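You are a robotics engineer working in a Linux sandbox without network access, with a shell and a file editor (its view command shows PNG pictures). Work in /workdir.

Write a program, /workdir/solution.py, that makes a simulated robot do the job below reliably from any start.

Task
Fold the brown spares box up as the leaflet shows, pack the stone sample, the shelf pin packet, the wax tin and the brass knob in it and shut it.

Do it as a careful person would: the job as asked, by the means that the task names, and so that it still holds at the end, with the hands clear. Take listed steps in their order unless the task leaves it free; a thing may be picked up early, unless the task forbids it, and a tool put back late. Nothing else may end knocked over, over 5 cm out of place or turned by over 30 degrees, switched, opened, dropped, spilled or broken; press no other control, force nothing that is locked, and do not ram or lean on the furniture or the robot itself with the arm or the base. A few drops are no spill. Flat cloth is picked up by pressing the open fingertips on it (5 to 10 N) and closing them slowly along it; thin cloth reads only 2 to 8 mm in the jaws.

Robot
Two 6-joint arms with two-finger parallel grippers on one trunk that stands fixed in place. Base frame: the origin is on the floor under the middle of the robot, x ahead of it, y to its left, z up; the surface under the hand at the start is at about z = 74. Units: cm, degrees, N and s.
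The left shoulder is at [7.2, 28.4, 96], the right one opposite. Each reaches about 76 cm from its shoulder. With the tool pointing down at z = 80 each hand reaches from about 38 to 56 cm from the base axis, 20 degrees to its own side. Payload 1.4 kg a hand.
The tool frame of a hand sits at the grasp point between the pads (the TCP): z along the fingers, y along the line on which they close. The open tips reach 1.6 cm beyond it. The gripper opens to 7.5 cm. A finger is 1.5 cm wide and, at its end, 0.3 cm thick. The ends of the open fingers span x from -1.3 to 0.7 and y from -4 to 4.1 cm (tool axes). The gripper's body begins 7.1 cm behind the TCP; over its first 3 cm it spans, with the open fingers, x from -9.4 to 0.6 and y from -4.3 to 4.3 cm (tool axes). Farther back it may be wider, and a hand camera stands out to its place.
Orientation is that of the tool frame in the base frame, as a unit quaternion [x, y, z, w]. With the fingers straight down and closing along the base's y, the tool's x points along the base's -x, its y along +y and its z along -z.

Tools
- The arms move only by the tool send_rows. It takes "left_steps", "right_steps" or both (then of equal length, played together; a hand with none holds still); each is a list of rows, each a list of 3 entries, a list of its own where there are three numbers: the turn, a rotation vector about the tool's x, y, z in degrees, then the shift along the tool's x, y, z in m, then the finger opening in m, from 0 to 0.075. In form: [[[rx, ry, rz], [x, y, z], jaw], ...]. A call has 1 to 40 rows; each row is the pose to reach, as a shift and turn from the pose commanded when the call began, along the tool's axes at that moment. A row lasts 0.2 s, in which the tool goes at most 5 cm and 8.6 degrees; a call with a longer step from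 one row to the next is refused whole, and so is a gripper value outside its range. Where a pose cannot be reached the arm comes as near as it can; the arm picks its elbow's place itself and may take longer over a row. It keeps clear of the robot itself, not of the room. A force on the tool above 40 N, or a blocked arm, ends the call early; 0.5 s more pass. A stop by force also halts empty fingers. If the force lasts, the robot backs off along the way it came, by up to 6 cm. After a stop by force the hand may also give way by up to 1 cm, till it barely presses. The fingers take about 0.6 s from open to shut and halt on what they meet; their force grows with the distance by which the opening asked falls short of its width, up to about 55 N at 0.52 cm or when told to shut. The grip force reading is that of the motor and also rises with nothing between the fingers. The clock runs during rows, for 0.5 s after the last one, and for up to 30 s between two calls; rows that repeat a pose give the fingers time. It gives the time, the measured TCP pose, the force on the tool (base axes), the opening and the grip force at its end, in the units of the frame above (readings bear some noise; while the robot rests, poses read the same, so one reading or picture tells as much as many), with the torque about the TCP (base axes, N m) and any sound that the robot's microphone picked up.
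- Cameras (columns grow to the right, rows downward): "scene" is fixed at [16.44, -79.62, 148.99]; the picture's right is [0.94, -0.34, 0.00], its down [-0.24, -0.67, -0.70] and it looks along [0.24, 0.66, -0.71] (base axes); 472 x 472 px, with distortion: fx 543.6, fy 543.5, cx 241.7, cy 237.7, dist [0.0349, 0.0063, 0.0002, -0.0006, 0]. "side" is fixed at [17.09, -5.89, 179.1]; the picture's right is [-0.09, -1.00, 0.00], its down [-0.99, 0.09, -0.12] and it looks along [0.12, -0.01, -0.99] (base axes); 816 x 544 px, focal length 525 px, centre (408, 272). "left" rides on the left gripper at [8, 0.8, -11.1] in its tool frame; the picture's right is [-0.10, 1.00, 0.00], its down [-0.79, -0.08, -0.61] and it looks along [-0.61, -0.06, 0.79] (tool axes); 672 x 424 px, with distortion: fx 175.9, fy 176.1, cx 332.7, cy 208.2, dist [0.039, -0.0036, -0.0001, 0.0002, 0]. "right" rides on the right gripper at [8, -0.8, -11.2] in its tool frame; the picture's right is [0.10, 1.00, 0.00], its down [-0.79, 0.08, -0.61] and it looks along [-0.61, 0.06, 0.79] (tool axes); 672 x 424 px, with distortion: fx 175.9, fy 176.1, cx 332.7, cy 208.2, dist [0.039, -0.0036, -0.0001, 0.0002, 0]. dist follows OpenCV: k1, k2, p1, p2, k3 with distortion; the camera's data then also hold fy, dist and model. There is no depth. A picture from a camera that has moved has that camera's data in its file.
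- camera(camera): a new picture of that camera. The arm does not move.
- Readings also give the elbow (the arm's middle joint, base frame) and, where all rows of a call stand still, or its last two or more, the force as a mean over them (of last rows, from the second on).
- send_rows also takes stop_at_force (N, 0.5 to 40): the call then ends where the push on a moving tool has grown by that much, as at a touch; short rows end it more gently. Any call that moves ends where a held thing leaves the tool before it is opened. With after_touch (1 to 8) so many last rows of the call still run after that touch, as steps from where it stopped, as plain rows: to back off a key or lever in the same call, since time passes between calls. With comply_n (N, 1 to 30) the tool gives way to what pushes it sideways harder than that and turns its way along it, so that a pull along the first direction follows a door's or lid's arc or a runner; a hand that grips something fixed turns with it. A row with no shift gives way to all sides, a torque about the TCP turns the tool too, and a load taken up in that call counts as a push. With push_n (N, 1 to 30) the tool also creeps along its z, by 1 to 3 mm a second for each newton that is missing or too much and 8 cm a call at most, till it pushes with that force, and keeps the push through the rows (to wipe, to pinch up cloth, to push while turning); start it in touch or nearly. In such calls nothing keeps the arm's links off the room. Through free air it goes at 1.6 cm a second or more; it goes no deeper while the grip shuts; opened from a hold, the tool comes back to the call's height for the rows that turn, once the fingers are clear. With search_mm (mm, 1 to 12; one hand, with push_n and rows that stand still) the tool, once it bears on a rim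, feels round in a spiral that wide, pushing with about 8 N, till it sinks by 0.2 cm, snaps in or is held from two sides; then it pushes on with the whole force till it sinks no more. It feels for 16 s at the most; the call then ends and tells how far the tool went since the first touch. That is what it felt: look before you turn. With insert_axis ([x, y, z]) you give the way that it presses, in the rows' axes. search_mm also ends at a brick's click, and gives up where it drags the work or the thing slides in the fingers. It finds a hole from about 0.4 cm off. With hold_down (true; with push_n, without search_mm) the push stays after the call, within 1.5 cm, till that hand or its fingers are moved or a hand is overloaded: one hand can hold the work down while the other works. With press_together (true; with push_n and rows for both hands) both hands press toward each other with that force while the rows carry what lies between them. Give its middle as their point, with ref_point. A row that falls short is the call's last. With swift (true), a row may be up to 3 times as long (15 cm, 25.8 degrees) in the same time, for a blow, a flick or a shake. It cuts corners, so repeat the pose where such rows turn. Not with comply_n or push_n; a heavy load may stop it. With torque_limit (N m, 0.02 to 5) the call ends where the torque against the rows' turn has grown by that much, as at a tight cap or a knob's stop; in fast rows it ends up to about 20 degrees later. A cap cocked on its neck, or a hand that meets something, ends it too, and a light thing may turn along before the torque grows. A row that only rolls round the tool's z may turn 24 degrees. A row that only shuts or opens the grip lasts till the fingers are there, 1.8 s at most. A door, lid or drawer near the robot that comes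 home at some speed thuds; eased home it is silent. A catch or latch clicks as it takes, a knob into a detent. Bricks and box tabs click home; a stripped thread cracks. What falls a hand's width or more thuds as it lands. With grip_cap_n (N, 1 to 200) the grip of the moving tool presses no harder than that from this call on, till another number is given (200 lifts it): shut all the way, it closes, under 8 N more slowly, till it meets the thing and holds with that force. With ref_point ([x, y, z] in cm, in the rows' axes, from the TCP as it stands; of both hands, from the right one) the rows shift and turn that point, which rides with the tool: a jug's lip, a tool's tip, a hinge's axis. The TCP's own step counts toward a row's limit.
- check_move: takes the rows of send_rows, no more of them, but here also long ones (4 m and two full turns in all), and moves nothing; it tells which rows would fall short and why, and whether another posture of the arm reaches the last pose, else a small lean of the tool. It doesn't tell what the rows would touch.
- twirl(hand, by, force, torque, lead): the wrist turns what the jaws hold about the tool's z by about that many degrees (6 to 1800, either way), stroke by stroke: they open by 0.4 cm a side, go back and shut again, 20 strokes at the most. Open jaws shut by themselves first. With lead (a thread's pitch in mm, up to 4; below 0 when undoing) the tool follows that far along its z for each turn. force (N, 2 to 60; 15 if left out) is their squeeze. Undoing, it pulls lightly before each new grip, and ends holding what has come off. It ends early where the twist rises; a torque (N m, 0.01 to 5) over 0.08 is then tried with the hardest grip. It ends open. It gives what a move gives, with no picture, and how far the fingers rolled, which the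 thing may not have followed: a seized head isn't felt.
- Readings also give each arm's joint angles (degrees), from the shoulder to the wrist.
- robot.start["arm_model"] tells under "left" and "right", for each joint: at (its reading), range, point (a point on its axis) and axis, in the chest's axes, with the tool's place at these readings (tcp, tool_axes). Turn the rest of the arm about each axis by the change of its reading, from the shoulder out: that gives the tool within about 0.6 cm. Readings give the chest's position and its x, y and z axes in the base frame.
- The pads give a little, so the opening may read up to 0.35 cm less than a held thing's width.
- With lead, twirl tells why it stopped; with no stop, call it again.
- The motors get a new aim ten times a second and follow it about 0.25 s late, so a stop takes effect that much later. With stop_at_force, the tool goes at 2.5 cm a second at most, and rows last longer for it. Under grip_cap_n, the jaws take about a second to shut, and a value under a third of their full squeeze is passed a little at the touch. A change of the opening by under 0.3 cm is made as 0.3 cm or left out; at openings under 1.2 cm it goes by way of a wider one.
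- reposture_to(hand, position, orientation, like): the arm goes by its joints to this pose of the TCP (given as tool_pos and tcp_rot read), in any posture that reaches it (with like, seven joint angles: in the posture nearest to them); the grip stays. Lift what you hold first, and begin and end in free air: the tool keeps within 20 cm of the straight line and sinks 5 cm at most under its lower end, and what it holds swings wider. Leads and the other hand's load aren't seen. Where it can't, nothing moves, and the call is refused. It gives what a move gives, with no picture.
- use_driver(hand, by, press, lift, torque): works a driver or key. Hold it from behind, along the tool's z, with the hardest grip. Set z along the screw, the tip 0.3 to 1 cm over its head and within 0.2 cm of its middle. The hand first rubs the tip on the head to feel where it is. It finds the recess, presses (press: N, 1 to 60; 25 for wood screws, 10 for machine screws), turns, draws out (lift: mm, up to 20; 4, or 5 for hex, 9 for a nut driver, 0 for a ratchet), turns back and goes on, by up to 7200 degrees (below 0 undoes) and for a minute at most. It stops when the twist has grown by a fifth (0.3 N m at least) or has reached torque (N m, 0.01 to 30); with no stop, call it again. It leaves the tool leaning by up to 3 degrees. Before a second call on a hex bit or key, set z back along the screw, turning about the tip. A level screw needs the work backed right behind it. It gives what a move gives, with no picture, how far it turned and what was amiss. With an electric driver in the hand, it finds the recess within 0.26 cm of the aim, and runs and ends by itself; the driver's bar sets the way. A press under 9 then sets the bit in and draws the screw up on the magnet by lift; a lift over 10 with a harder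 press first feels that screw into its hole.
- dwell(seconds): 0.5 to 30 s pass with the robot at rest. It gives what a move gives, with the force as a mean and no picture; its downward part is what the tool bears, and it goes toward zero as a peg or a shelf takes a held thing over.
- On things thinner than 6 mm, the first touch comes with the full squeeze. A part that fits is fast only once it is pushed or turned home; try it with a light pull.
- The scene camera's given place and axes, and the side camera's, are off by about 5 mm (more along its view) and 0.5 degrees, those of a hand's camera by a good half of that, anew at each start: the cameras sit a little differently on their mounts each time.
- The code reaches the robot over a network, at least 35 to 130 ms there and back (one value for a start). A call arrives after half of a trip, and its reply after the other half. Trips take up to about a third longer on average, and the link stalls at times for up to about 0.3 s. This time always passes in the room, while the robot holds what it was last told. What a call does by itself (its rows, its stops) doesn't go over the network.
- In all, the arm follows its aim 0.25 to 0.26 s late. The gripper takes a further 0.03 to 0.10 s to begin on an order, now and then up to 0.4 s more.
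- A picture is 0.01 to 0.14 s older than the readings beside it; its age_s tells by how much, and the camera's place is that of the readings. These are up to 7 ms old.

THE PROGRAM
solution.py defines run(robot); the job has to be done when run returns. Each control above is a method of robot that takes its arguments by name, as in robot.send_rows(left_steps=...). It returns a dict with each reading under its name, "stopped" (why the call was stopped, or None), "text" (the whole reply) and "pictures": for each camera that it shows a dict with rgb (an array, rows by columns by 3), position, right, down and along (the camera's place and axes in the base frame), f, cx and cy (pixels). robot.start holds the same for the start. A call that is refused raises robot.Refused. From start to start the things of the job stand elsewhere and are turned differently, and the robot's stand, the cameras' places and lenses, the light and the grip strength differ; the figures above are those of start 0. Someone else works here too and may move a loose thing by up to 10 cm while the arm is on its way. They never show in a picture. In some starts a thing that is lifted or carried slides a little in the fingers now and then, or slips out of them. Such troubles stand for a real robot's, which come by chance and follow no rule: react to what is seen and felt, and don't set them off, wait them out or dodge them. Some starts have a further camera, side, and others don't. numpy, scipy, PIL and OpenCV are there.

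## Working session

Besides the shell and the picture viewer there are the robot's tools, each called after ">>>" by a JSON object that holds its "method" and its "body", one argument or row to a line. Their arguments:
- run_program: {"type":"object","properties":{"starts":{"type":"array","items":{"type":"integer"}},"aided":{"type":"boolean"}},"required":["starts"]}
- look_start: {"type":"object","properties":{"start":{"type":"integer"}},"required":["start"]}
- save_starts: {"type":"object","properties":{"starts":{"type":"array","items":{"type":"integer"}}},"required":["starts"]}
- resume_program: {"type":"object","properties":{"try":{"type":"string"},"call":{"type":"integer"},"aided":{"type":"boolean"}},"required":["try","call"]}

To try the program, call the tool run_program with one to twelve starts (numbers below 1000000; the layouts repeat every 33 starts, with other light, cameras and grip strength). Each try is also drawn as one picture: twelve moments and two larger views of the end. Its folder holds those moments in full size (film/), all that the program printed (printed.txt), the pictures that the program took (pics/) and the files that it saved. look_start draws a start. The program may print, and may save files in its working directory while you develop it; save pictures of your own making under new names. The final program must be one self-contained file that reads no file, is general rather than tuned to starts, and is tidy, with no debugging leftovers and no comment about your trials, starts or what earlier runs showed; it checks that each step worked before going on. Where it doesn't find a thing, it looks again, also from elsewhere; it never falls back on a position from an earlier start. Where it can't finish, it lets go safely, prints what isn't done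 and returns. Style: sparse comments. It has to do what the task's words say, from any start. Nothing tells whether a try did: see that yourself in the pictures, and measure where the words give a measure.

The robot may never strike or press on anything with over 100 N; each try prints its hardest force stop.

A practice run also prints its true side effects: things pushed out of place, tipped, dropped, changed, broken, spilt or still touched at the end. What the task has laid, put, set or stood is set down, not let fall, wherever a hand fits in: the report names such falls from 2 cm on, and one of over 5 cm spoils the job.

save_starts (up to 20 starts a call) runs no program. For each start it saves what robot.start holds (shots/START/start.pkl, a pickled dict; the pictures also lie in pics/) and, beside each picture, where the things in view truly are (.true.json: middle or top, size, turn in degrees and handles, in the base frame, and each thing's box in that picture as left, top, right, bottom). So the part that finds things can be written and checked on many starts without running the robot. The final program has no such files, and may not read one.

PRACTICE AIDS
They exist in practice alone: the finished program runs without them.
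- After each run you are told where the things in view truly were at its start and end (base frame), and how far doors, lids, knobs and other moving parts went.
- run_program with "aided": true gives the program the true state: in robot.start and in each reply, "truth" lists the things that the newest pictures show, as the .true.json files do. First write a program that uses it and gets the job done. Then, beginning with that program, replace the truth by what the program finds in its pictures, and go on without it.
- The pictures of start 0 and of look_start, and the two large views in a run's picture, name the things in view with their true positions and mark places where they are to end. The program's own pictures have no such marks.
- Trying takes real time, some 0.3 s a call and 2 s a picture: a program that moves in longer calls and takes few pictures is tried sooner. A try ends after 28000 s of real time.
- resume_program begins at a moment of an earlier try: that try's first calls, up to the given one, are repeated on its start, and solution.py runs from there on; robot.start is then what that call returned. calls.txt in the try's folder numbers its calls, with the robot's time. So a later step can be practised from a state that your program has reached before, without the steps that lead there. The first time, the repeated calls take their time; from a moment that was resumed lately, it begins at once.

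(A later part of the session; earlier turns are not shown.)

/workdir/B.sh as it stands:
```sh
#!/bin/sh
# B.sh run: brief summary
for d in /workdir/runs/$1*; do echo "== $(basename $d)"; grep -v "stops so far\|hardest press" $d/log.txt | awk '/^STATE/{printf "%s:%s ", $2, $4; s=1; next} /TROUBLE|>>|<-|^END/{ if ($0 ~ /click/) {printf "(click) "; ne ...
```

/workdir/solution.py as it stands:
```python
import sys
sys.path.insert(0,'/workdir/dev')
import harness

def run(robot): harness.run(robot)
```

```bash
cd /workdir; F='grep -v stops.so.far\|hardest.press'; echo == 0; sed -n '/STATE clear/,/TROUBLE/p' runs/059_start0/log.txt | $F | grep -v ready | cut -c1-150 | tail -22; echo == 2;  sed -n '/STATE clear/,/TROUBLE/p' runs/059_start2/log.txt | $F | cut -c1-150; echo == 24; $F runs/059_start24/log.txt | grep -B4 -A2 "passed its limit" | cut -c1-170 | head -12; echo == 8;  $F runs/059_start8/log.txt | grep -B7 -A1 "passed its limit" | cut -c1-170 | head -9
```

```text
== 0
STATE clear call 51 t 68 | 30.5,-16.8,-163 
52 drag:1241 L -8.7,-13.4,1.3 e0.3,-0.4,-0.2 w1.91 F[0 0 1] R 5.7,12.8,1.6 e0.7,-0.2,0.1 w0.00 F[-1  0  2] | 30.5,-16.8,-163 
53 drag:1242 L -8.6,-13.1,0.7 e0.4,-0.1,0.6 w0.00 F[-1 -6 16] R 5.0,13.1,-0.0 e0.0,0.1,-0.1 w0.00 F[-1 -1  2] | 30.5,-17.2,-163 
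54 bear_down:1220 L -8.6,-13.1,0.7 e0.4,-0.1,0.7 w0.00 F[-3 -3 14] R 5.1,12.9,-0.6 e0.1,-0.1,-0.6 w0.00 F[ 1  1 11] | 30.5,-17.2,-163 
55 bear_down:1220 L -8.7,-13.1,0.8 e0.3,-0.1,0.8 w0.00 F[-4 -1  8] R 5.2,12.8,-0.6 e0.2,-0.2,-0.6 w0.00 F[-1  5 23] | 30.5,-17.2,-163 
56 drag:1245 L -14.2,-22.3,0.6 e0.3,0.8,0.6 w0.00 F[3 0 2] R -6.0,5.3,-0.5 e1.3,-0.2,-0.5 w0.00 F[4 2 9] | 35.9,-8.0,-152 
57 bear_down:1220 L -14.2,-22.4,0.6 e0.3,0.7,0.6 w0.00 F[2 1 4] R -6.0,5.3,-0.5 e1.3,-0.2,-0.5 w0.00 F[5 3 8] | 35.9,-8.0,-152 
58 drag:1245 L -18.8,-31.8,0.5 e0.6,0.4,0.5 w0.00 F[3 1 5] R -18.6,-2.6,-0.5 e0.6,0.1,-0.5 w0.00 F[3 3 7] | 42.4,1.7,-137 
59 drag:1248 L -19.5,-32.6,0.4 e-0.2,-0.4,0.4 w0.00 F[ 2 -1  1] R -18.8,-2.7,-0.5 e0.4,-0.0,-0.5 w0.00 F[7 2 7] | 42.6,1.9,-137 
60 drag:1250 L -19.5,-31.9,5.0 e-0.1,0.3,-0.0 w0.00 F[-1  0 -1] R -19.5,-2.5,4.8 e-0.3,0.2,-0.2 w0.00 F[-1  1 -2] | 42.6,1.9,-137 
64 SEEN lay_out:1261 42.3,1.8,-137.7 err 0.3,-0.1,-0.7 sup 183/184
65 drag:1241 L -12.7,-7.4,1.7 e0.3,-0.4,0.2 w0.00 F[0 0 0] R 25.4,6.7,1.3 e0.4,-0.3,-0.2 w0.00 F[-1  0  1] | 42.6,1.9,-137 
66 drag:1242 L -12.8,-7.0,0.7 e0.2,0.0,0.6 w0.00 F[-1 -1  8] R 24.9,6.9,-0.2 e-0.1,-0.1,-0.3 w0.00 F[0 0 2] | 42.6,1.9,-137 
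67 bear_down:1220 L -12.8,-6.9,0.7 e0.2,0.1,0.7 w0.00 F[-5  2 10] R 25.0,6.8,-0.5 e0.0,-0.2,-0.5 w0.00 F[ 3  4 20] | 42.6,1.9,-137 
68 bear_down:1220 L -12.7,-6.9,0.8 e0.3,0.1,0.8 w0.00 F[-5  3  6] R 25.0,6.7,-0.6 e0.0,-0.3,-0.6 w0.00 F[ 4  5 28] | 42.6,1.9,-137 
69 drag:1245 L -8.4,-15.0,0.5 e-0.2,1.0,0.5 w0.00 F[-3  4  2] R 19.8,12.9,-0.5 e1.0,-1.3,-0.5 w0.00 F[ 3 -4  6] | 40.4,4.0,-118 
70 bear_down:1220 L -8.3,-15.0,0.4 e-0.1,1.0,0.4 w0.00 F[-4  2 11] R 19.7,12.9,-0.5 e1.0,-1.3,-0.5 w0.00 F[ 4 -3  5] | 40.4,4.0,-118 
71 drag:1245 L -1.3,-19.8,0.3 e-1.1,1.6,0.3 w0.00 F[-7  2 13] R 10.0,17.2,-0.5 e0.6,-0.7,-0.5 w0.00 F[ 5 -1  5] | 38.6,5.1,-94 
71 drag:1248 L -1.3,-19.8,0.3 e-1.1,1.6,0.3 w0.00 F[-7  2 13] R 10.0,17.2,-0.5 e0.6,-0.7,-0.5 w0.00 F[ 5 -1  5] | 38.6,5.1,-94 
TROUBLE lay it out: the left hand would meet the robot at [26.2 18.3 74.1]
== 2
STATE clear call 56 t 80 | 33.7,-2.0,23 
57 drag:1241 L 8.9,12.9,1.5 e-0.1,-0.1,-0.0 w4.48 F[0 0 3] R -9.4,-13.0,1.5 e-0.4,0.0,0.0 w4.48 F[-1  0  1] | 33.7,-2.0,23 
58 drag:1242 L 8.8,13.2,0.6 e-0.2,0.2,0.5 w2.70 F[ 2  4 20] R -9.5,-13.1,0.3 e-0.5,-0.1,0.2 w2.70 F[ 0 -3 11] | 33.7,-2.0,23 
59 bear_down:1220 L 9.3,14.3,0.2 e0.3,1.3,0.2 w0.00 F[ 5  9 18] R -10.0,-14.2,-0.1 e-1.0,-1.2,-0.1 w0.00 F[ -1 -12  25] | 33.7,-2.0,23 
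60 bear_down:1220 L 9.3,14.3,0.2 e0.3,1.3,0.2 w0.00 F[ 5  7 24] R -10.1,-14.2,-0.2 e-1.1,-1.2,-0.2 w0.00 F[ -3 -11  31] | 33.7,-2.0,23 
61 drag:1245 L 12.2,12.7,0.4 e-2.1,1.9,0.4 w0.00 F[-4  7  8] R -10.0,-13.5,-0.3 e-1.5,-2.4,-0.3 w0.00 F[ -3 -16  32] | 34.9,-1.9,18 
   >> stopped in row 2 (right hand): the force on the tool passed its limit at 42 N (the readings are from after the stop); the commanded pose is now 
62 bear_down:1220 L 12.6,12.3,0.5 e0.0,0.0,0.0 w0.00 F[ 3 -1  2] R -9.9,-13.5,-0.1 e0.0,0.0,0.0 w0.00 F[ 0 -3 17] | 35.1,-1.9,18 
TROUBLE lay it out: a move was stopped: stopped in row 2 (right hand): the force on the tool passed its limit at 42 N (the readings are from after the
== 24
94 fold_side:1404 L -0.0,16.0,5.6 e-0.0,0.2,0.0 w4.05 F[0 0 2] R -0.3,-3.2,1.2 e-0.3,-0.2,0.0 w3.02 F[-2  0  3] | 34.2,1.7,3 
95 fold_side:1405 R -0.5,-3.4,-0.1 e-0.5,-0.4,1.1 w0.00 F[  1 -10  29] | 34.2,2.3,3 
96 fold_side:1406 L -0.4,15.2,2.9 e-0.4,0.1,0.0 w4.05 F[0 1 1] | 34.2,2.3,3 
97 fold_side:1407 L 0.0,15.0,1.6 e0.0,-0.1,0.7 w4.00 F[-2  8 11] | 34.2,2.3,3 
   >> stopped in row 6 (left hand): the force on the tool passed its limit at 44 N (the readings are from after the stop); the commanded pose is now the measured one
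98 fold_side:1411 L -0.1,14.4,1.6 e0.0,0.0,0.0 w4.03 F[0 5 6] | 34.2,2.3,3 
TROUBLE a move was stopped: stopped in row 6 (left hand): the force on the tool passed its limit at 44 N (the readings are from after the stop); the commanded pose is now
99 release:1950 L -0.0,13.8,2.6 e0.0,-0.6,1.0 w6.50 F[ 0 10 13] | 34.2,2.3,3 
100 release:1950 R -0.3,-2.5,0.6 e0.0,0.9,0.4 w2.45 F[-2 -1  6] | 34.2,2.1,3 
== 8
147 ready:892 L -5.0,21.1,12.9 e0.0,0.1,-0.1 w7.49 F[ 2 -1  0] R -3.3,-20.9,13.1 e-0.0,0.0,0.1 w7.49 F[3 1 1] | 38.6,0.2,-2 
148 SEEN close 38.0,-0.2,-2.4 err -0.6,-0.5,-0.4
STATE close call 148 t 210 | 38.6,0.2,-2 
149 fold_side:1404 R -0.0,-15.9,5.7 e-0.0,-0.0,0.0 w3.91 F[0 1 2] L -0.2,3.0,1.0 e-0.2,-0.0,-0.2 w0.00 F[-2  1  1] | 38.6,0.2,-2 
150 fold_side:1405 L -0.3,2.8,-0.1 e-0.3,-0.2,1.1 w0.00 F[ 1  7 24] | 38.6,0.2,-2 
151 fold_side:1406 R -0.5,-14.9,2.9 e-0.5,0.2,0.0 w3.91 F[0 0 2] | 38.6,0.1,-2 
152 fold_side:1407 R -0.2,-14.9,1.5 e-0.2,0.2,0.6 w3.88 F[-4 -4  7] | 38.6,0.1,-3 
   >> stopped in row 5 (right hand): the force on the tool passed its limit at 40 N (the readings are from after the stop); the commanded pose is now the measured one
153 fold_side:1411 R -0.1,-13.9,1.5 e0.0,0.0,0.0 w3.91 F[-2 -1  2] | 38.6,0.1,-3 
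```

```bash
cd /workdir; F='grep -v stops.so.far\|hardest.press'; echo == 4; sed -n '/STATE sideR/,/TROUBLE/p' runs/059_start4/log.txt | $F | cut -c1-170; echo == 5; sed -n '/STATE room/,/TROUBLE/p' runs/059_start5/log.txt | $F | cut -c1-170; echo == 8; sed -n '/STATE survey/,/TROUBLE/p' runs/059_start8/log.txt | $F | cut -c1-130 | tail -32; ./B.sh 059_start24
```

```text
== 4
STATE sideR call 108 t 162 | 38.5,1.8,3 RFE:-13 RS:88 RBE:-13
108 keep_in_place:1360 R -4.9,-11.6,12.0 e0.0,-0.0,-0.0 w7.47 F[-2 -2  0] | 38.5,1.8,3 
TROUBLE the right hand cannot reach [41.9 -8.  84.4]
== 5
STATE room call 148 t 274 | 39.6,1.9,-1 LFE:-30 LS:92 RFE:-13 RS:88 LBE:-30 RBE:-13
149 hold_out:1373 R -1.0,-11.1,10.6 e0.0,0.1,0.1 w4.81 F[-4 -1  0] | 39.6,1.9,-1 
150 hold_out:1373 R -1.0,-10.1,2.5 e0.0,0.2,-0.1 w0.16 F[4 2 4] | 39.7,1.7,-1 RS:84
151 fold_ear:1435 L 9.1,12.1,9.1 e-0.0,0.0,-0.1 w7.16 F[1 0 2] | 39.7,1.7,-1 
152 fold_ear:1438 L 9.3,11.5,3.0 e0.3,-0.1,-0.1 w0.16 F[0 0 0] | 39.6,1.7,-1 LS:86
153 fold_ear:1439 L 4.6,8.5,3.3 e-0.2,-0.0,-0.1 w0.16 F[ 2 -3  0] | 39.6,2.2,-1 LBE:137
154 wait 5 | 39.7,2.2,-1 
155 fold_ear:1441 L 7.4,7.6,3.6 e0.2,-0.1,0.1 w0.16 F[-4  2  0] | 39.8,2.2,-1 t1 LBE:81
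156 fold_ear:1442 L 7.0,7.9,3.4 e-0.2,0.1,-0.0 w2.55 F[ 1 -1  0] | 39.7,2.1,-1 
157 fold_ear:1442 L 7.4,8.0,11.3 e0.2,-0.2,-0.2 w2.55 F[ 0  0 -1] | 39.7,2.1,-1 
157 fold_ear:1435 L 7.4,8.0,11.3 e0.2,-0.2,-0.2 w2.55 F[ 0  0 -1] | 39.7,2.1,-1 
TROUBLE the left hand cannot reach [31.6 15.2 82.9]
== 8
22 pick:1078 R 9.2,-24.5,3.8 e0.0,0.1,0.0 w7.49 F[ 1 -1  1] | 33.3,3.6,-25 
23 pick:1081 R 9.1,-24.5,1.2 e-0.0,0.1,0.0 w7.49 F[0 0 1] | 33.3,3.6,-25 
24 pick:1083 R 9.2,-24.5,1.1 e0.0,0.1,-0.0 w1.67 F[0 0 1] | 33.3,3.6,-25 
25 park:1124 R 18.9,-28.2,4.0 e0.1,-0.2,0.0 w1.67 F[-2 -2  0] | 33.3,3.6,-25 
26 set_down:1104 R 18.7,-28.1,1.1 e-0.1,-0.1,-0.1 w1.67 F[ 0 -1  5] | 33.3,3.6,-25 
27 set_down:1106 R 18.7,-27.9,1.0 e-0.1,0.1,-0.1 w7.49 F[-1 -1  1] | 33.3,3.6,-25 
28 set_down:1108 R 18.7,-28.3,9.2 e-0.1,-0.3,0.1 w7.49 F[ 0  0 -2] | 33.3,3.6,-25 
   THING knob 37.8,-30.2,-8 err -0.5,-0.4 0
30 park:1127 R 13.1,-25.3,14.9 e0.0,-0.2,-0.1 w7.49 F[4 1 0] | 33.3,3.6,-25 
31 approach:1031 L 16.4,24.0,9.5 e0.6,0.3,-0.0 w7.49 F[-6 -1 -2] | 33.3,3.6,-25 
   THING packet 59.2,18.6,88 err 1.8,0.0 2
33 pick:1088 L 16.3,23.9,9.3 e0.5,0.2,0.3 w7.49 F[-6 -1 -1] | 33.3,3.6,-25 
34 approach:1031 L 17.9,25.0,9.4 e-0.1,-0.1,-0.3 w7.49 F[ 4  0 -1] | 33.3,3.6,-25 
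   THING packet 57.2,18.1,86 err -0.3,-0.5 0
36 pick:1088 L 17.8,25.0,8.8 e-0.2,-0.2,-0.2 w7.49 F[-5  0 -1] | 33.3,3.6,-25 
37 approach:1031 L 18.8,24.4,9.9 e2.6,0.7,0.4 w7.49 F[-4 -1 -1] | 33.3,3.6,-25 
   THING packet 57.6,18.4,86 err 0.1,-0.2 0
39 pick:1078 L 16.5,24.2,3.8 e0.1,-0.0,0.3 w7.49 F[0 0 2] | 33.3,3.6,-25 
   THING packet 56.4,18.2,88 err -1.1,-0.4 2
41 pick:1088 L 17.1,24.4,9.0 e0.8,0.1,0.0 w7.49 F[-5 -2  1] | 33.3,3.6,-25 
42 approach:1031 L 15.1,23.3,9.2 e-0.2,-0.2,-0.3 w7.49 F[6 3 0] | 33.3,3.6,-25 
   THING packet 56.1,17.9,83 err -1.4,-0.7 -3
44 pick:1078 L 15.2,23.0,3.5 e0.0,-0.1,-0.0 w7.49 F[1 0 2] | 33.3,3.6,-25 
   THING packet 57.1,18.1,20 err -0.4,-0.5 -66
46 pick:1088 L 15.7,23.4,9.1 e0.5,0.3,0.1 w7.49 F[-1  0 -1] | 33.3,3.6,-25 
47 approach:1031 L 16.2,23.8,9.7 e0.1,0.1,0.1 w7.49 F[ 5  1 -1] | 33.3,3.6,-25 
   THING packet 57.6,18.1,85 err 0.1,-0.5 -1
49 pick:1088 L 15.8,23.7,8.8 e-0.3,-0.0,-0.2 w7.49 F[7 2 0] | 33.3,3.6,-25 
50 approach:1031 L 16.8,23.8,9.8 e0.2,-0.1,0.2 w7.49 F[-4 -1  0] | 33.3,3.6,-25 
   THING packet 59.2,17.6,85 err 1.7,-1.0 -1
52 pick:1088 L 16.4,23.7,8.8 e-0.2,-0.2,-0.2 w7.49 F[6 1 1] | 33.3,3.6,-25 
TROUBLE clear the table round it: the shelf pin packet could not be taken
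== 059_start24
survey:16 clear:43 lay:56 close:76 sideR:93 
   >> stopped in row 6 (left hand): the force on the tool passed its limit at 44 N (the readings are from after the stop); the commanded pose is now t
TROUBLE a move was stopped: stopped in row 6 (left hand): the force on the tool passed its limit at 44 N (the readings are from after the stop); the c
sideL:131 room:188 earsL:213 
   >> left hand out of reach, approached as far as the arm can: row 1 (row 1: the arm can't take that pose from this posture; short by 0.0 cm and 3.0 
TROUBLE a move was stopped: out of reach
earsR:246 tip:260 crease:287 (click) roll:327 back:351 up:361 wingL:376 wingR:391 
   >> the right forearm leant on something, up to 29 N
   >> stopped in row 9 (left hand): the arm was blocked; the commanded pose is now the measured one
TROUBLE fold the flap: a move was stopped: stopped in row 9 (left hand): the arm was blocked; the commanded pose is now the measured one
move_both:791 <- move_both:52 <- move:803 <- crease_hinge:1732 <- put_flap_in:1776 <- carry_out:1976 Trouble('a move was stopped: stopped in row 9 (le
fail:402 
END t 786 real 1580 calls 405
```

```bash
cd /workdir; ls; wc -l src/*.py; cat S.sh; cat dev/mk.sh
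```

```text
B.sh
L.sh
S.sh
dev
last.sh
pics
runs
shots
show_true.py
solution.py
src
start0
v
  210 src/a_geometry.py
  137 src/b_arm.py
  359 src/c_vision.py
  254 src/d_cell.py
  170 src/e_things.py
  142 src/f_blank.py
  321 src/g_walls.py
  322 src/h_lid.py
   78 src/z_run.py
 1993 total
#!/bin/sh
# S.sh 'args': stub solution calling the harness
/workdir/dev/mk.sh
cat > /workdir/solution.py <<X
import sys
sys.path.insert(0,'/workdir/dev')
import harness
$2
def run(robot): harness.run(robot,$1)
X
#!/bin/sh
cat /workdir/src/[a-z]_*.py > /workdir/dev/job.py
```

```bash
cd /workdir; cat src/a_geometry.py src/b_arm.py
```

```text
"""Folds the spares box from its flat blank, packs the four things in it and shuts it.

Lengths are in cm, angles in degrees. The box frame lies under the middle of the box's floor,
with X from the front wall to the lid, Y across and Z up.
"""
import re
from collections import namedtuple
from contextlib import suppress
from functools import lru_cache

import cv2
import numpy as np
from scipy.optimize import least_squares
from scipy.spatial.transform import Rotation

cv2.setNumThreads(1)

HANDS = ('left', 'right')
SIDE = {'left': 1, 'right': -1}
OTHER = {'left': 'right', 'right': 'left'}
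TABLE = 74.0


class Trouble(Exception):
    """A step did not go as it should."""


class Unreachable(Trouble):
    """A planned move is out of reach or too near the robot's body."""


# ---------------------------------------------------------------- geometry

inv, norm = np.linalg.inv, np.linalg.norm


def sin(a):
    return np.sin(np.radians(a))


def cos(a):
    return np.cos(np.radians(a))


def wrap(a, period=360):
    return (a + period / 2) % period - period / 2


def turn(v):
    """Rotation matrix of a rotation vector."""
    return cv2.Rodrigues(np.radians(np.asarray(v, float)))[0]


def turn_of(R):
    return np.degrees(Rotation.from_matrix(R).as_rotvec())


def rx(a):
    return turn((a, 0, 0))


def ry(a):
    return turn((0, a, 0))


def rz(a):
    return turn((0, 0, a))


def pose(R=None, p=(0, 0, 0)):
    P = np.eye(4)
    if R is not None:
        P[:3, :3] = R
    P[:3, 3] = p
    return P


def shift(x=0, y=0, z=0):
    return pose(None, (x, y, z))


def about(R, p):
    return pose(R, p - R @ np.asarray(p, float))


def flat(x, y, yaw):
    return pose(rz(yaw), (x, y, TABLE))


def yaw_of(P):
    return np.degrees(np.arctan2(P[1, 0], P[0, 0]))


def apply(P, points):
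    return np.asarray(points, float) @ P[:3, :3].T + P[:3, 3]


def blend(A, B, k):
    return pose(turn(k * turn_of(B[:3, :3] @ A[:3, :3].T)) @ A[:3, :3], A[:3, 3] + k * (B[:3, 3] - A[:3, 3]))


def nudged(P, d):
    return pose(turn(d[3:]) @ P[:3, :3], P[:3, 3] + d[:3])


def difference(A, B):
    return np.r_[B[:3, 3] - A[:3, 3], turn_of(B[:3, :3] @ A[:3, :3].T)]


def apart(A, B):
    return norm(difference(A, B).reshape(2, 3), axis=1)


def squared_up(M):
    u, _, vt = np.linalg.svd(np.asarray(M, float))
    return u @ vt


def sweep(a, b, step):
    return np.linspace(a, b, int(np.ceil(abs(b - a) / step)) + 1)


# ---------------------------------------------------------------- the blank

CARD = 0.16
Panel = namedtuple('Panel', 'parent outline pivot axis')


def mirrored(outline):
    return [(x, -y) for x, y in outline][::-1]


def across(*half):
    return list(half) + mirrored(half)


def blank_panels():
    panels = {
        'floor': Panel(None, across((6.95, 10.1), (-6.95, 10.1)), (0, 0), (0, 0)),
        'front': Panel('floor', across((-6.95, 10.1), (-12.2, 10.1)), (-6.95, 0), (0, 1)),
        'top': Panel('front', across((-12.2, 9.9), (-12.66, 9.9)), (-12.2, 0), (0, 1)),
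        'inner': Panel('top', across((-12.66, 9.9), (-17.76, 9.6)), (-12.66, 0), (0, 1)),
        'back': Panel('floor', across((12.2, 10.1), (6.95, 10.1)), (6.95, 0), (0, -1)),
        'lid': Panel('back', across((25.35, 9.75), (12.2, 9.75)), (12.2, 0), (0, -1)),
        'flap': Panel('lid', across((29.85, 8.1), (25.35, 9.25)), (25.35, 0), (0, -1)),
    }
    side = [(-6.75, 10.1), (6.75, 10.1), (6.75, 15.3), (-6.75, 15.3)]
    front_ear = [(-6.75, 10.4), (-6.75, 15.15), (-10.7, 15.15), (-12.6, 14.2), (-12.6, 10.4)]
    back_ear = [(6.75, 10.4), (12.45, 10.4), (12.45, 14.2), (10.55, 15.15), (6.75, 15.15)]
    wing = [(12.7, 9.75), (24.85, 9.75), (23.2, 14.2), (17.6, 14.2), (15.9, 13.35), (14.4, 12.35), (13.3, 11.25)]
    for hand, g in SIDE.items():
        own = list if g > 0 else mirrored
        panels[hand + ' side'] = Panel('floor', own(side), (0, g * 10.1), (g, 0))
        panels[hand + ' front ear'] = Panel(hand + ' side', own(front_ear), (-6.75, g * 12), (0, 1))
        panels[hand + ' back ear'] = Panel(hand + ' side', own(back_ear), (6.75, g * 12), (0, -1))
        panels[hand + ' wing'] = Panel('lid', own(wing), (18, g * 9.75), (g, 0))
    return panels


PANELS = blank_panels()
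NAMES = list(PANELS)


def frames(angles):
    """Each panel's pose in the box frame; points of the flat blank are its local coordinates."""
    out = {'floor': np.eye(4)}
    for name, p in list(PANELS.items())[1:]:
        a = angles.get(name, 0)
        out[name] = out[p.parent] @ about(turn((a * p.axis[0], a * p.axis[1], 0)), (*p.pivot, CARD / 2))
    return out


def hangs_on(name, hinge):
    return name is not None and (name == hinge or hangs_on(PANELS[name].parent, hinge))


def outline_tables():
    bounds = np.zeros((len(NAMES), 7, 3))
    samples = []
    for k, p in enumerate(PANELS.values()):
        corners = np.array(p.outline, float)
        for i, (a, b) in enumerate(zip(corners, np.roll(corners, -1, 0))):
            d = (b - a) / norm(b - a)
            out = np.array([d[1], -d[0]])
            bounds[k, i] = (*out, -out @ a)
            n = int(round(norm(b - a) / 0.8))
            samples += [(k, *(a + (b - a) * (j + 0.5) / n), *d, *out) for j in range(n)]
    samples = np.array(samples)
    return bounds, samples[:, 0].astype(int), samples[:, 1:3], samples[:, 3:5], samples[:, 5:7]


BOUNDS, EDGE_PANEL, EDGE_POINT, EDGE_ALONG, EDGE_OUT = outline_tables()
MOVES = {hinge: np.array([hangs_on(n, hinge) for n in NAMES]) for hinge in NAMES}
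CORNERS = [np.c_[p.outline, np.full(len(p.outline), CARD / 2)] for p in PANELS.values()]


def placed(box, angles):
    return box @ np.array(list(frames(angles).values()))


def card_distance(panels, points):
    """About how far each point is from the nearest card."""
    local = (np.asarray(points, float) - panels[:, None, :3, 3]) @ panels[:, :3, :3]
    beside = (BOUNDS[..., :2] @ local[..., :2].transpose(0, 2, 1) + BOUNDS[..., 2:]).max(1).clip(0)
    return np.hypot(beside, local[..., 2]).min(0)


def far_extent(box, angles):
    """The largest x that the box reaches."""
    return max(apply(P, corners)[:, 0].max() for P, corners in zip(placed(box, angles), CORNERS))


# ---------------------------------------------------------------- the arms

JOINTS = [0, 1, 3, 4, 5, 6]
TIP = shift(z=1.6)
OPEN = 7.5
DOWN = ry(180)
FRICTION_LAG = np.array([0.07, 0.2, 0.23, 0.7, 0.55, 0.65])
# Balls (x, y, z, radius) round the gripper, in the frame of the fingertips.
BALLS = np.array([[8.9, 0, -13.8, 2.3], [0, 0, -1, 2.5]]
                 + [[x, y, -6.6, 4.3] for x in (-8.4, -2) for y in (-3.5, 0, 3.5)]
                 + [[-4.4, 0, z, 3.4] for z in range(-12, -22, -3)] + [[x, 0, -14, 1.4] for x in (0, 3, 6)])
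BEAM = [(x, y, z) for x in (-15, 15.4) for y in (-45, 45) for z in (79.6, 85.5)]


def lean(hand, roll=0, pitch=0, yaw=0):
    """Fingers down; the wrist leans to its own side (roll) or to the robot (pitch), the body swings in (yaw)."""
    g = SIDE[hand]
    return rx(-g * roll) @ ry(-pitch) @ rz(-g * yaw) @ DOWN


@lru_cache(None)
def gripper_parts(jaw):
    """Corners of the gripper's convex parts, in the frame of the fingertips."""
    parts = []
    for g in (1, -1):
        for span in (((0, -0.6), (4.5, -4.5)), ((4.5, -4.5), (6.2, -9.4), (8, -9.4))):
            parts.append([(x, g * (jaw / 2 + t), -d) for d, wide in span for x in (0.7, wide)
                          for t in (0, 0.3 + 0.26 * d)])
    parts.append([(x, y, z) for x in (-9.4, 0.7) for y in (-4.3, 4.3) for z in (-8, -10.5)])
    parts.append([(-4.4 + 2.9 * cos(a), 2.9 * sin(a), z) for a in range(0, 360, 45) for z in (-10.5, -21)])
    parts.append([(x, y, z) for x, z in ((7, -14), (10, -14), (8.6, -12.4), (8.6, -15.4)) for y in (-2, 2)])
    return [np.array(p, float) for p in parts]


@lru_cache(None)
def gripper_skin(jaw):
    """Points all over the gripper, in the frame of the fingertips."""
    return np.unique(np.concatenate([(k * part[:, None] + (1 - k) * part).reshape(-1, 3)
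                                     for part in gripper_parts(jaw) for k in (0.25, 0.5)]).round(1), axis=0)


class Arm:
    """Kinematics, calibration and row planning of one arm. Poses are those of the fingertips."""

    def __init__(self, hand, start):
        model, chest = start['arm_model'][hand], np.array(start['chest position'])
        self.hand = hand
        self.zero = np.array(model['at'])[JOINTS]
        self.limits = np.array(model['range'], float)[JOINTS]
        self.points = np.array(model['point'])[JOINTS] + chest
        axes = np.array(model['axis'])[JOINTS]
        self.axes = axes / norm(axes, axis=1)[:, None]
        self.tool = pose(squared_up(np.transpose(model['tool_axes'])), model['tcp'] + chest)
        # joint offsets (6), camera shift and turn (6), shoulder shift and yaw (4)
        self.errors = np.zeros(16)
        self.jaw, self.offset = min(start[hand + '_gripper_width'], OPEN), np.zeros(3)
        self.read(start)
        self.resync()

    def read(self, reply):
        h = self.hand
        self.q = np.array(reply[h + '_joint angles'])[JOINTS]
        self.reading = pose(Rotation.from_quat(reply[h + '_tcp_rot']).as_matrix(), reply[h + '_tool_pos'])
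        self.force = np.array(reply[h + '_force'])
        self.width = reply[h + '_gripper_width']

    def resync(self):
        self.sent, self.q_sent, self.aim, self.heading = self.reading, self.q, self.now(), np.zeros(6)

    def chain(self, q):
        A, axes, points = np.eye(4), [], []
        for axis, point, angle in zip(self.axes, self.points, q - self.zero):
            axes.append(A[:3, :3] @ axis)
            points.append(apply(A, point))
            A = A @ about(turn(axis * angle), point)
        return A @ self.tool, np.array(axes), np.array(points)

    def shoulder(self, errors):
        return shift(*errors[12:15]) @ about(rz(errors[15]), self.points[0])

    def true_tool(self, q, reading, errors):
        return self.shoulder(errors) @ self.chain(q + errors[:6])[0] @ inv(self.chain(q)[0]) @ reading

    def true_camera(self, q, reading, camera, errors):
        mount = pose(turn(errors[9:12]), errors[6:9])
        return self.true_tool(q, reading, errors) @ inv(reading) @ camera @ mount

    def now(self):
        return self.true_tool(self.q, self.reading, self.errors) @ TIP

    def solve(self, P, q):
        """Joint readings that bring the fingertips to P, searched from q."""
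        goal, bias = inv(self.shoulder(self.errors)) @ P @ inv(TIP), self.errors[:6]
        for _ in range(30):
            C, axes, points = self.chain(q + bias)
            miss = np.r_[goal[:3, 3] - C[:3, 3], 15 * np.radians(turn_of(goal[:3, :3] @ C[:3, :3].T))]
            if norm(miss) < 0.01:
                break
            J = np.vstack([np.cross(axes, C[:3, 3] - points).T, 15 * axes.T])
            step = np.linalg.solve(J.T @ J + np.eye(6), J.T @ miss)
            step *= min(1, 0.4 / abs(step).max())
            q = np.clip(q + np.degrees(step), self.limits[:, 0] + 1, self.limits[:, 1] - 1)
        if norm(miss) > 0.05:
            raise Unreachable(f'the {self.hand} hand cannot reach {P[:3, 3].round(1)}')
        if self.room(q) < 0.6:
            raise Unreachable(f'the {self.hand} hand would meet the robot at {P[:3, 3].round(1)}')
        return q

    def room(self, q):
        """Clearance of hand and wrist from the beam that carries the arms."""
        C, _, points = self.chain(q)
        centres = np.r_[apply(C @ TIP, BALLS[:, :3]), points[3:5]]
        d = np.c_[centres[:, 0] - 15.4, np.maximum(79.6 - centres[:, 2], centres[:, 2] - 85.5)]
        return (norm(np.maximum(d, 0), axis=1) + np.minimum(d.max(1), 0) - np.r_[BALLS[:, 3], 5.6, 5.1]).min()

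    def command(self, aim, q, jaw):
        """The TCP pose to send for a row, leading each joint by its friction."""
        self.heading = np.clip(self.heading + (q - self.q_sent) / 0.15, -1, 1)
        self.aim, self.q_sent, self.jaw = aim, q, jaw
        self.sent = self.chain(q + FRICTION_LAG * self.heading)[0]
        return self.sent

    def miss(self):
        return self.aim[:3, 3] - self.now()[:3, 3]

    def trim(self, gain=1.0, limit=2.0):
        offset = self.offset + gain * self.miss()
        self.offset = offset * min(1, limit / max(norm(offset), 1e-6))

    def silhouette(self):
        """Convex point sets that cover gripper and arm."""
        P, points = self.now(), self.chain(self.q)[2]
        cube = np.array([(x, y, z) for x in (-1, 1) for y in (-1, 1) for z in (-1, 1)])
        links = [np.r_[a + 4 * cube, b + 4 * cube] for a, b in zip(points[:4], points[1:5])]
        return [apply(P, part) for part in gripper_parts(round(self.width, 1))], links
```

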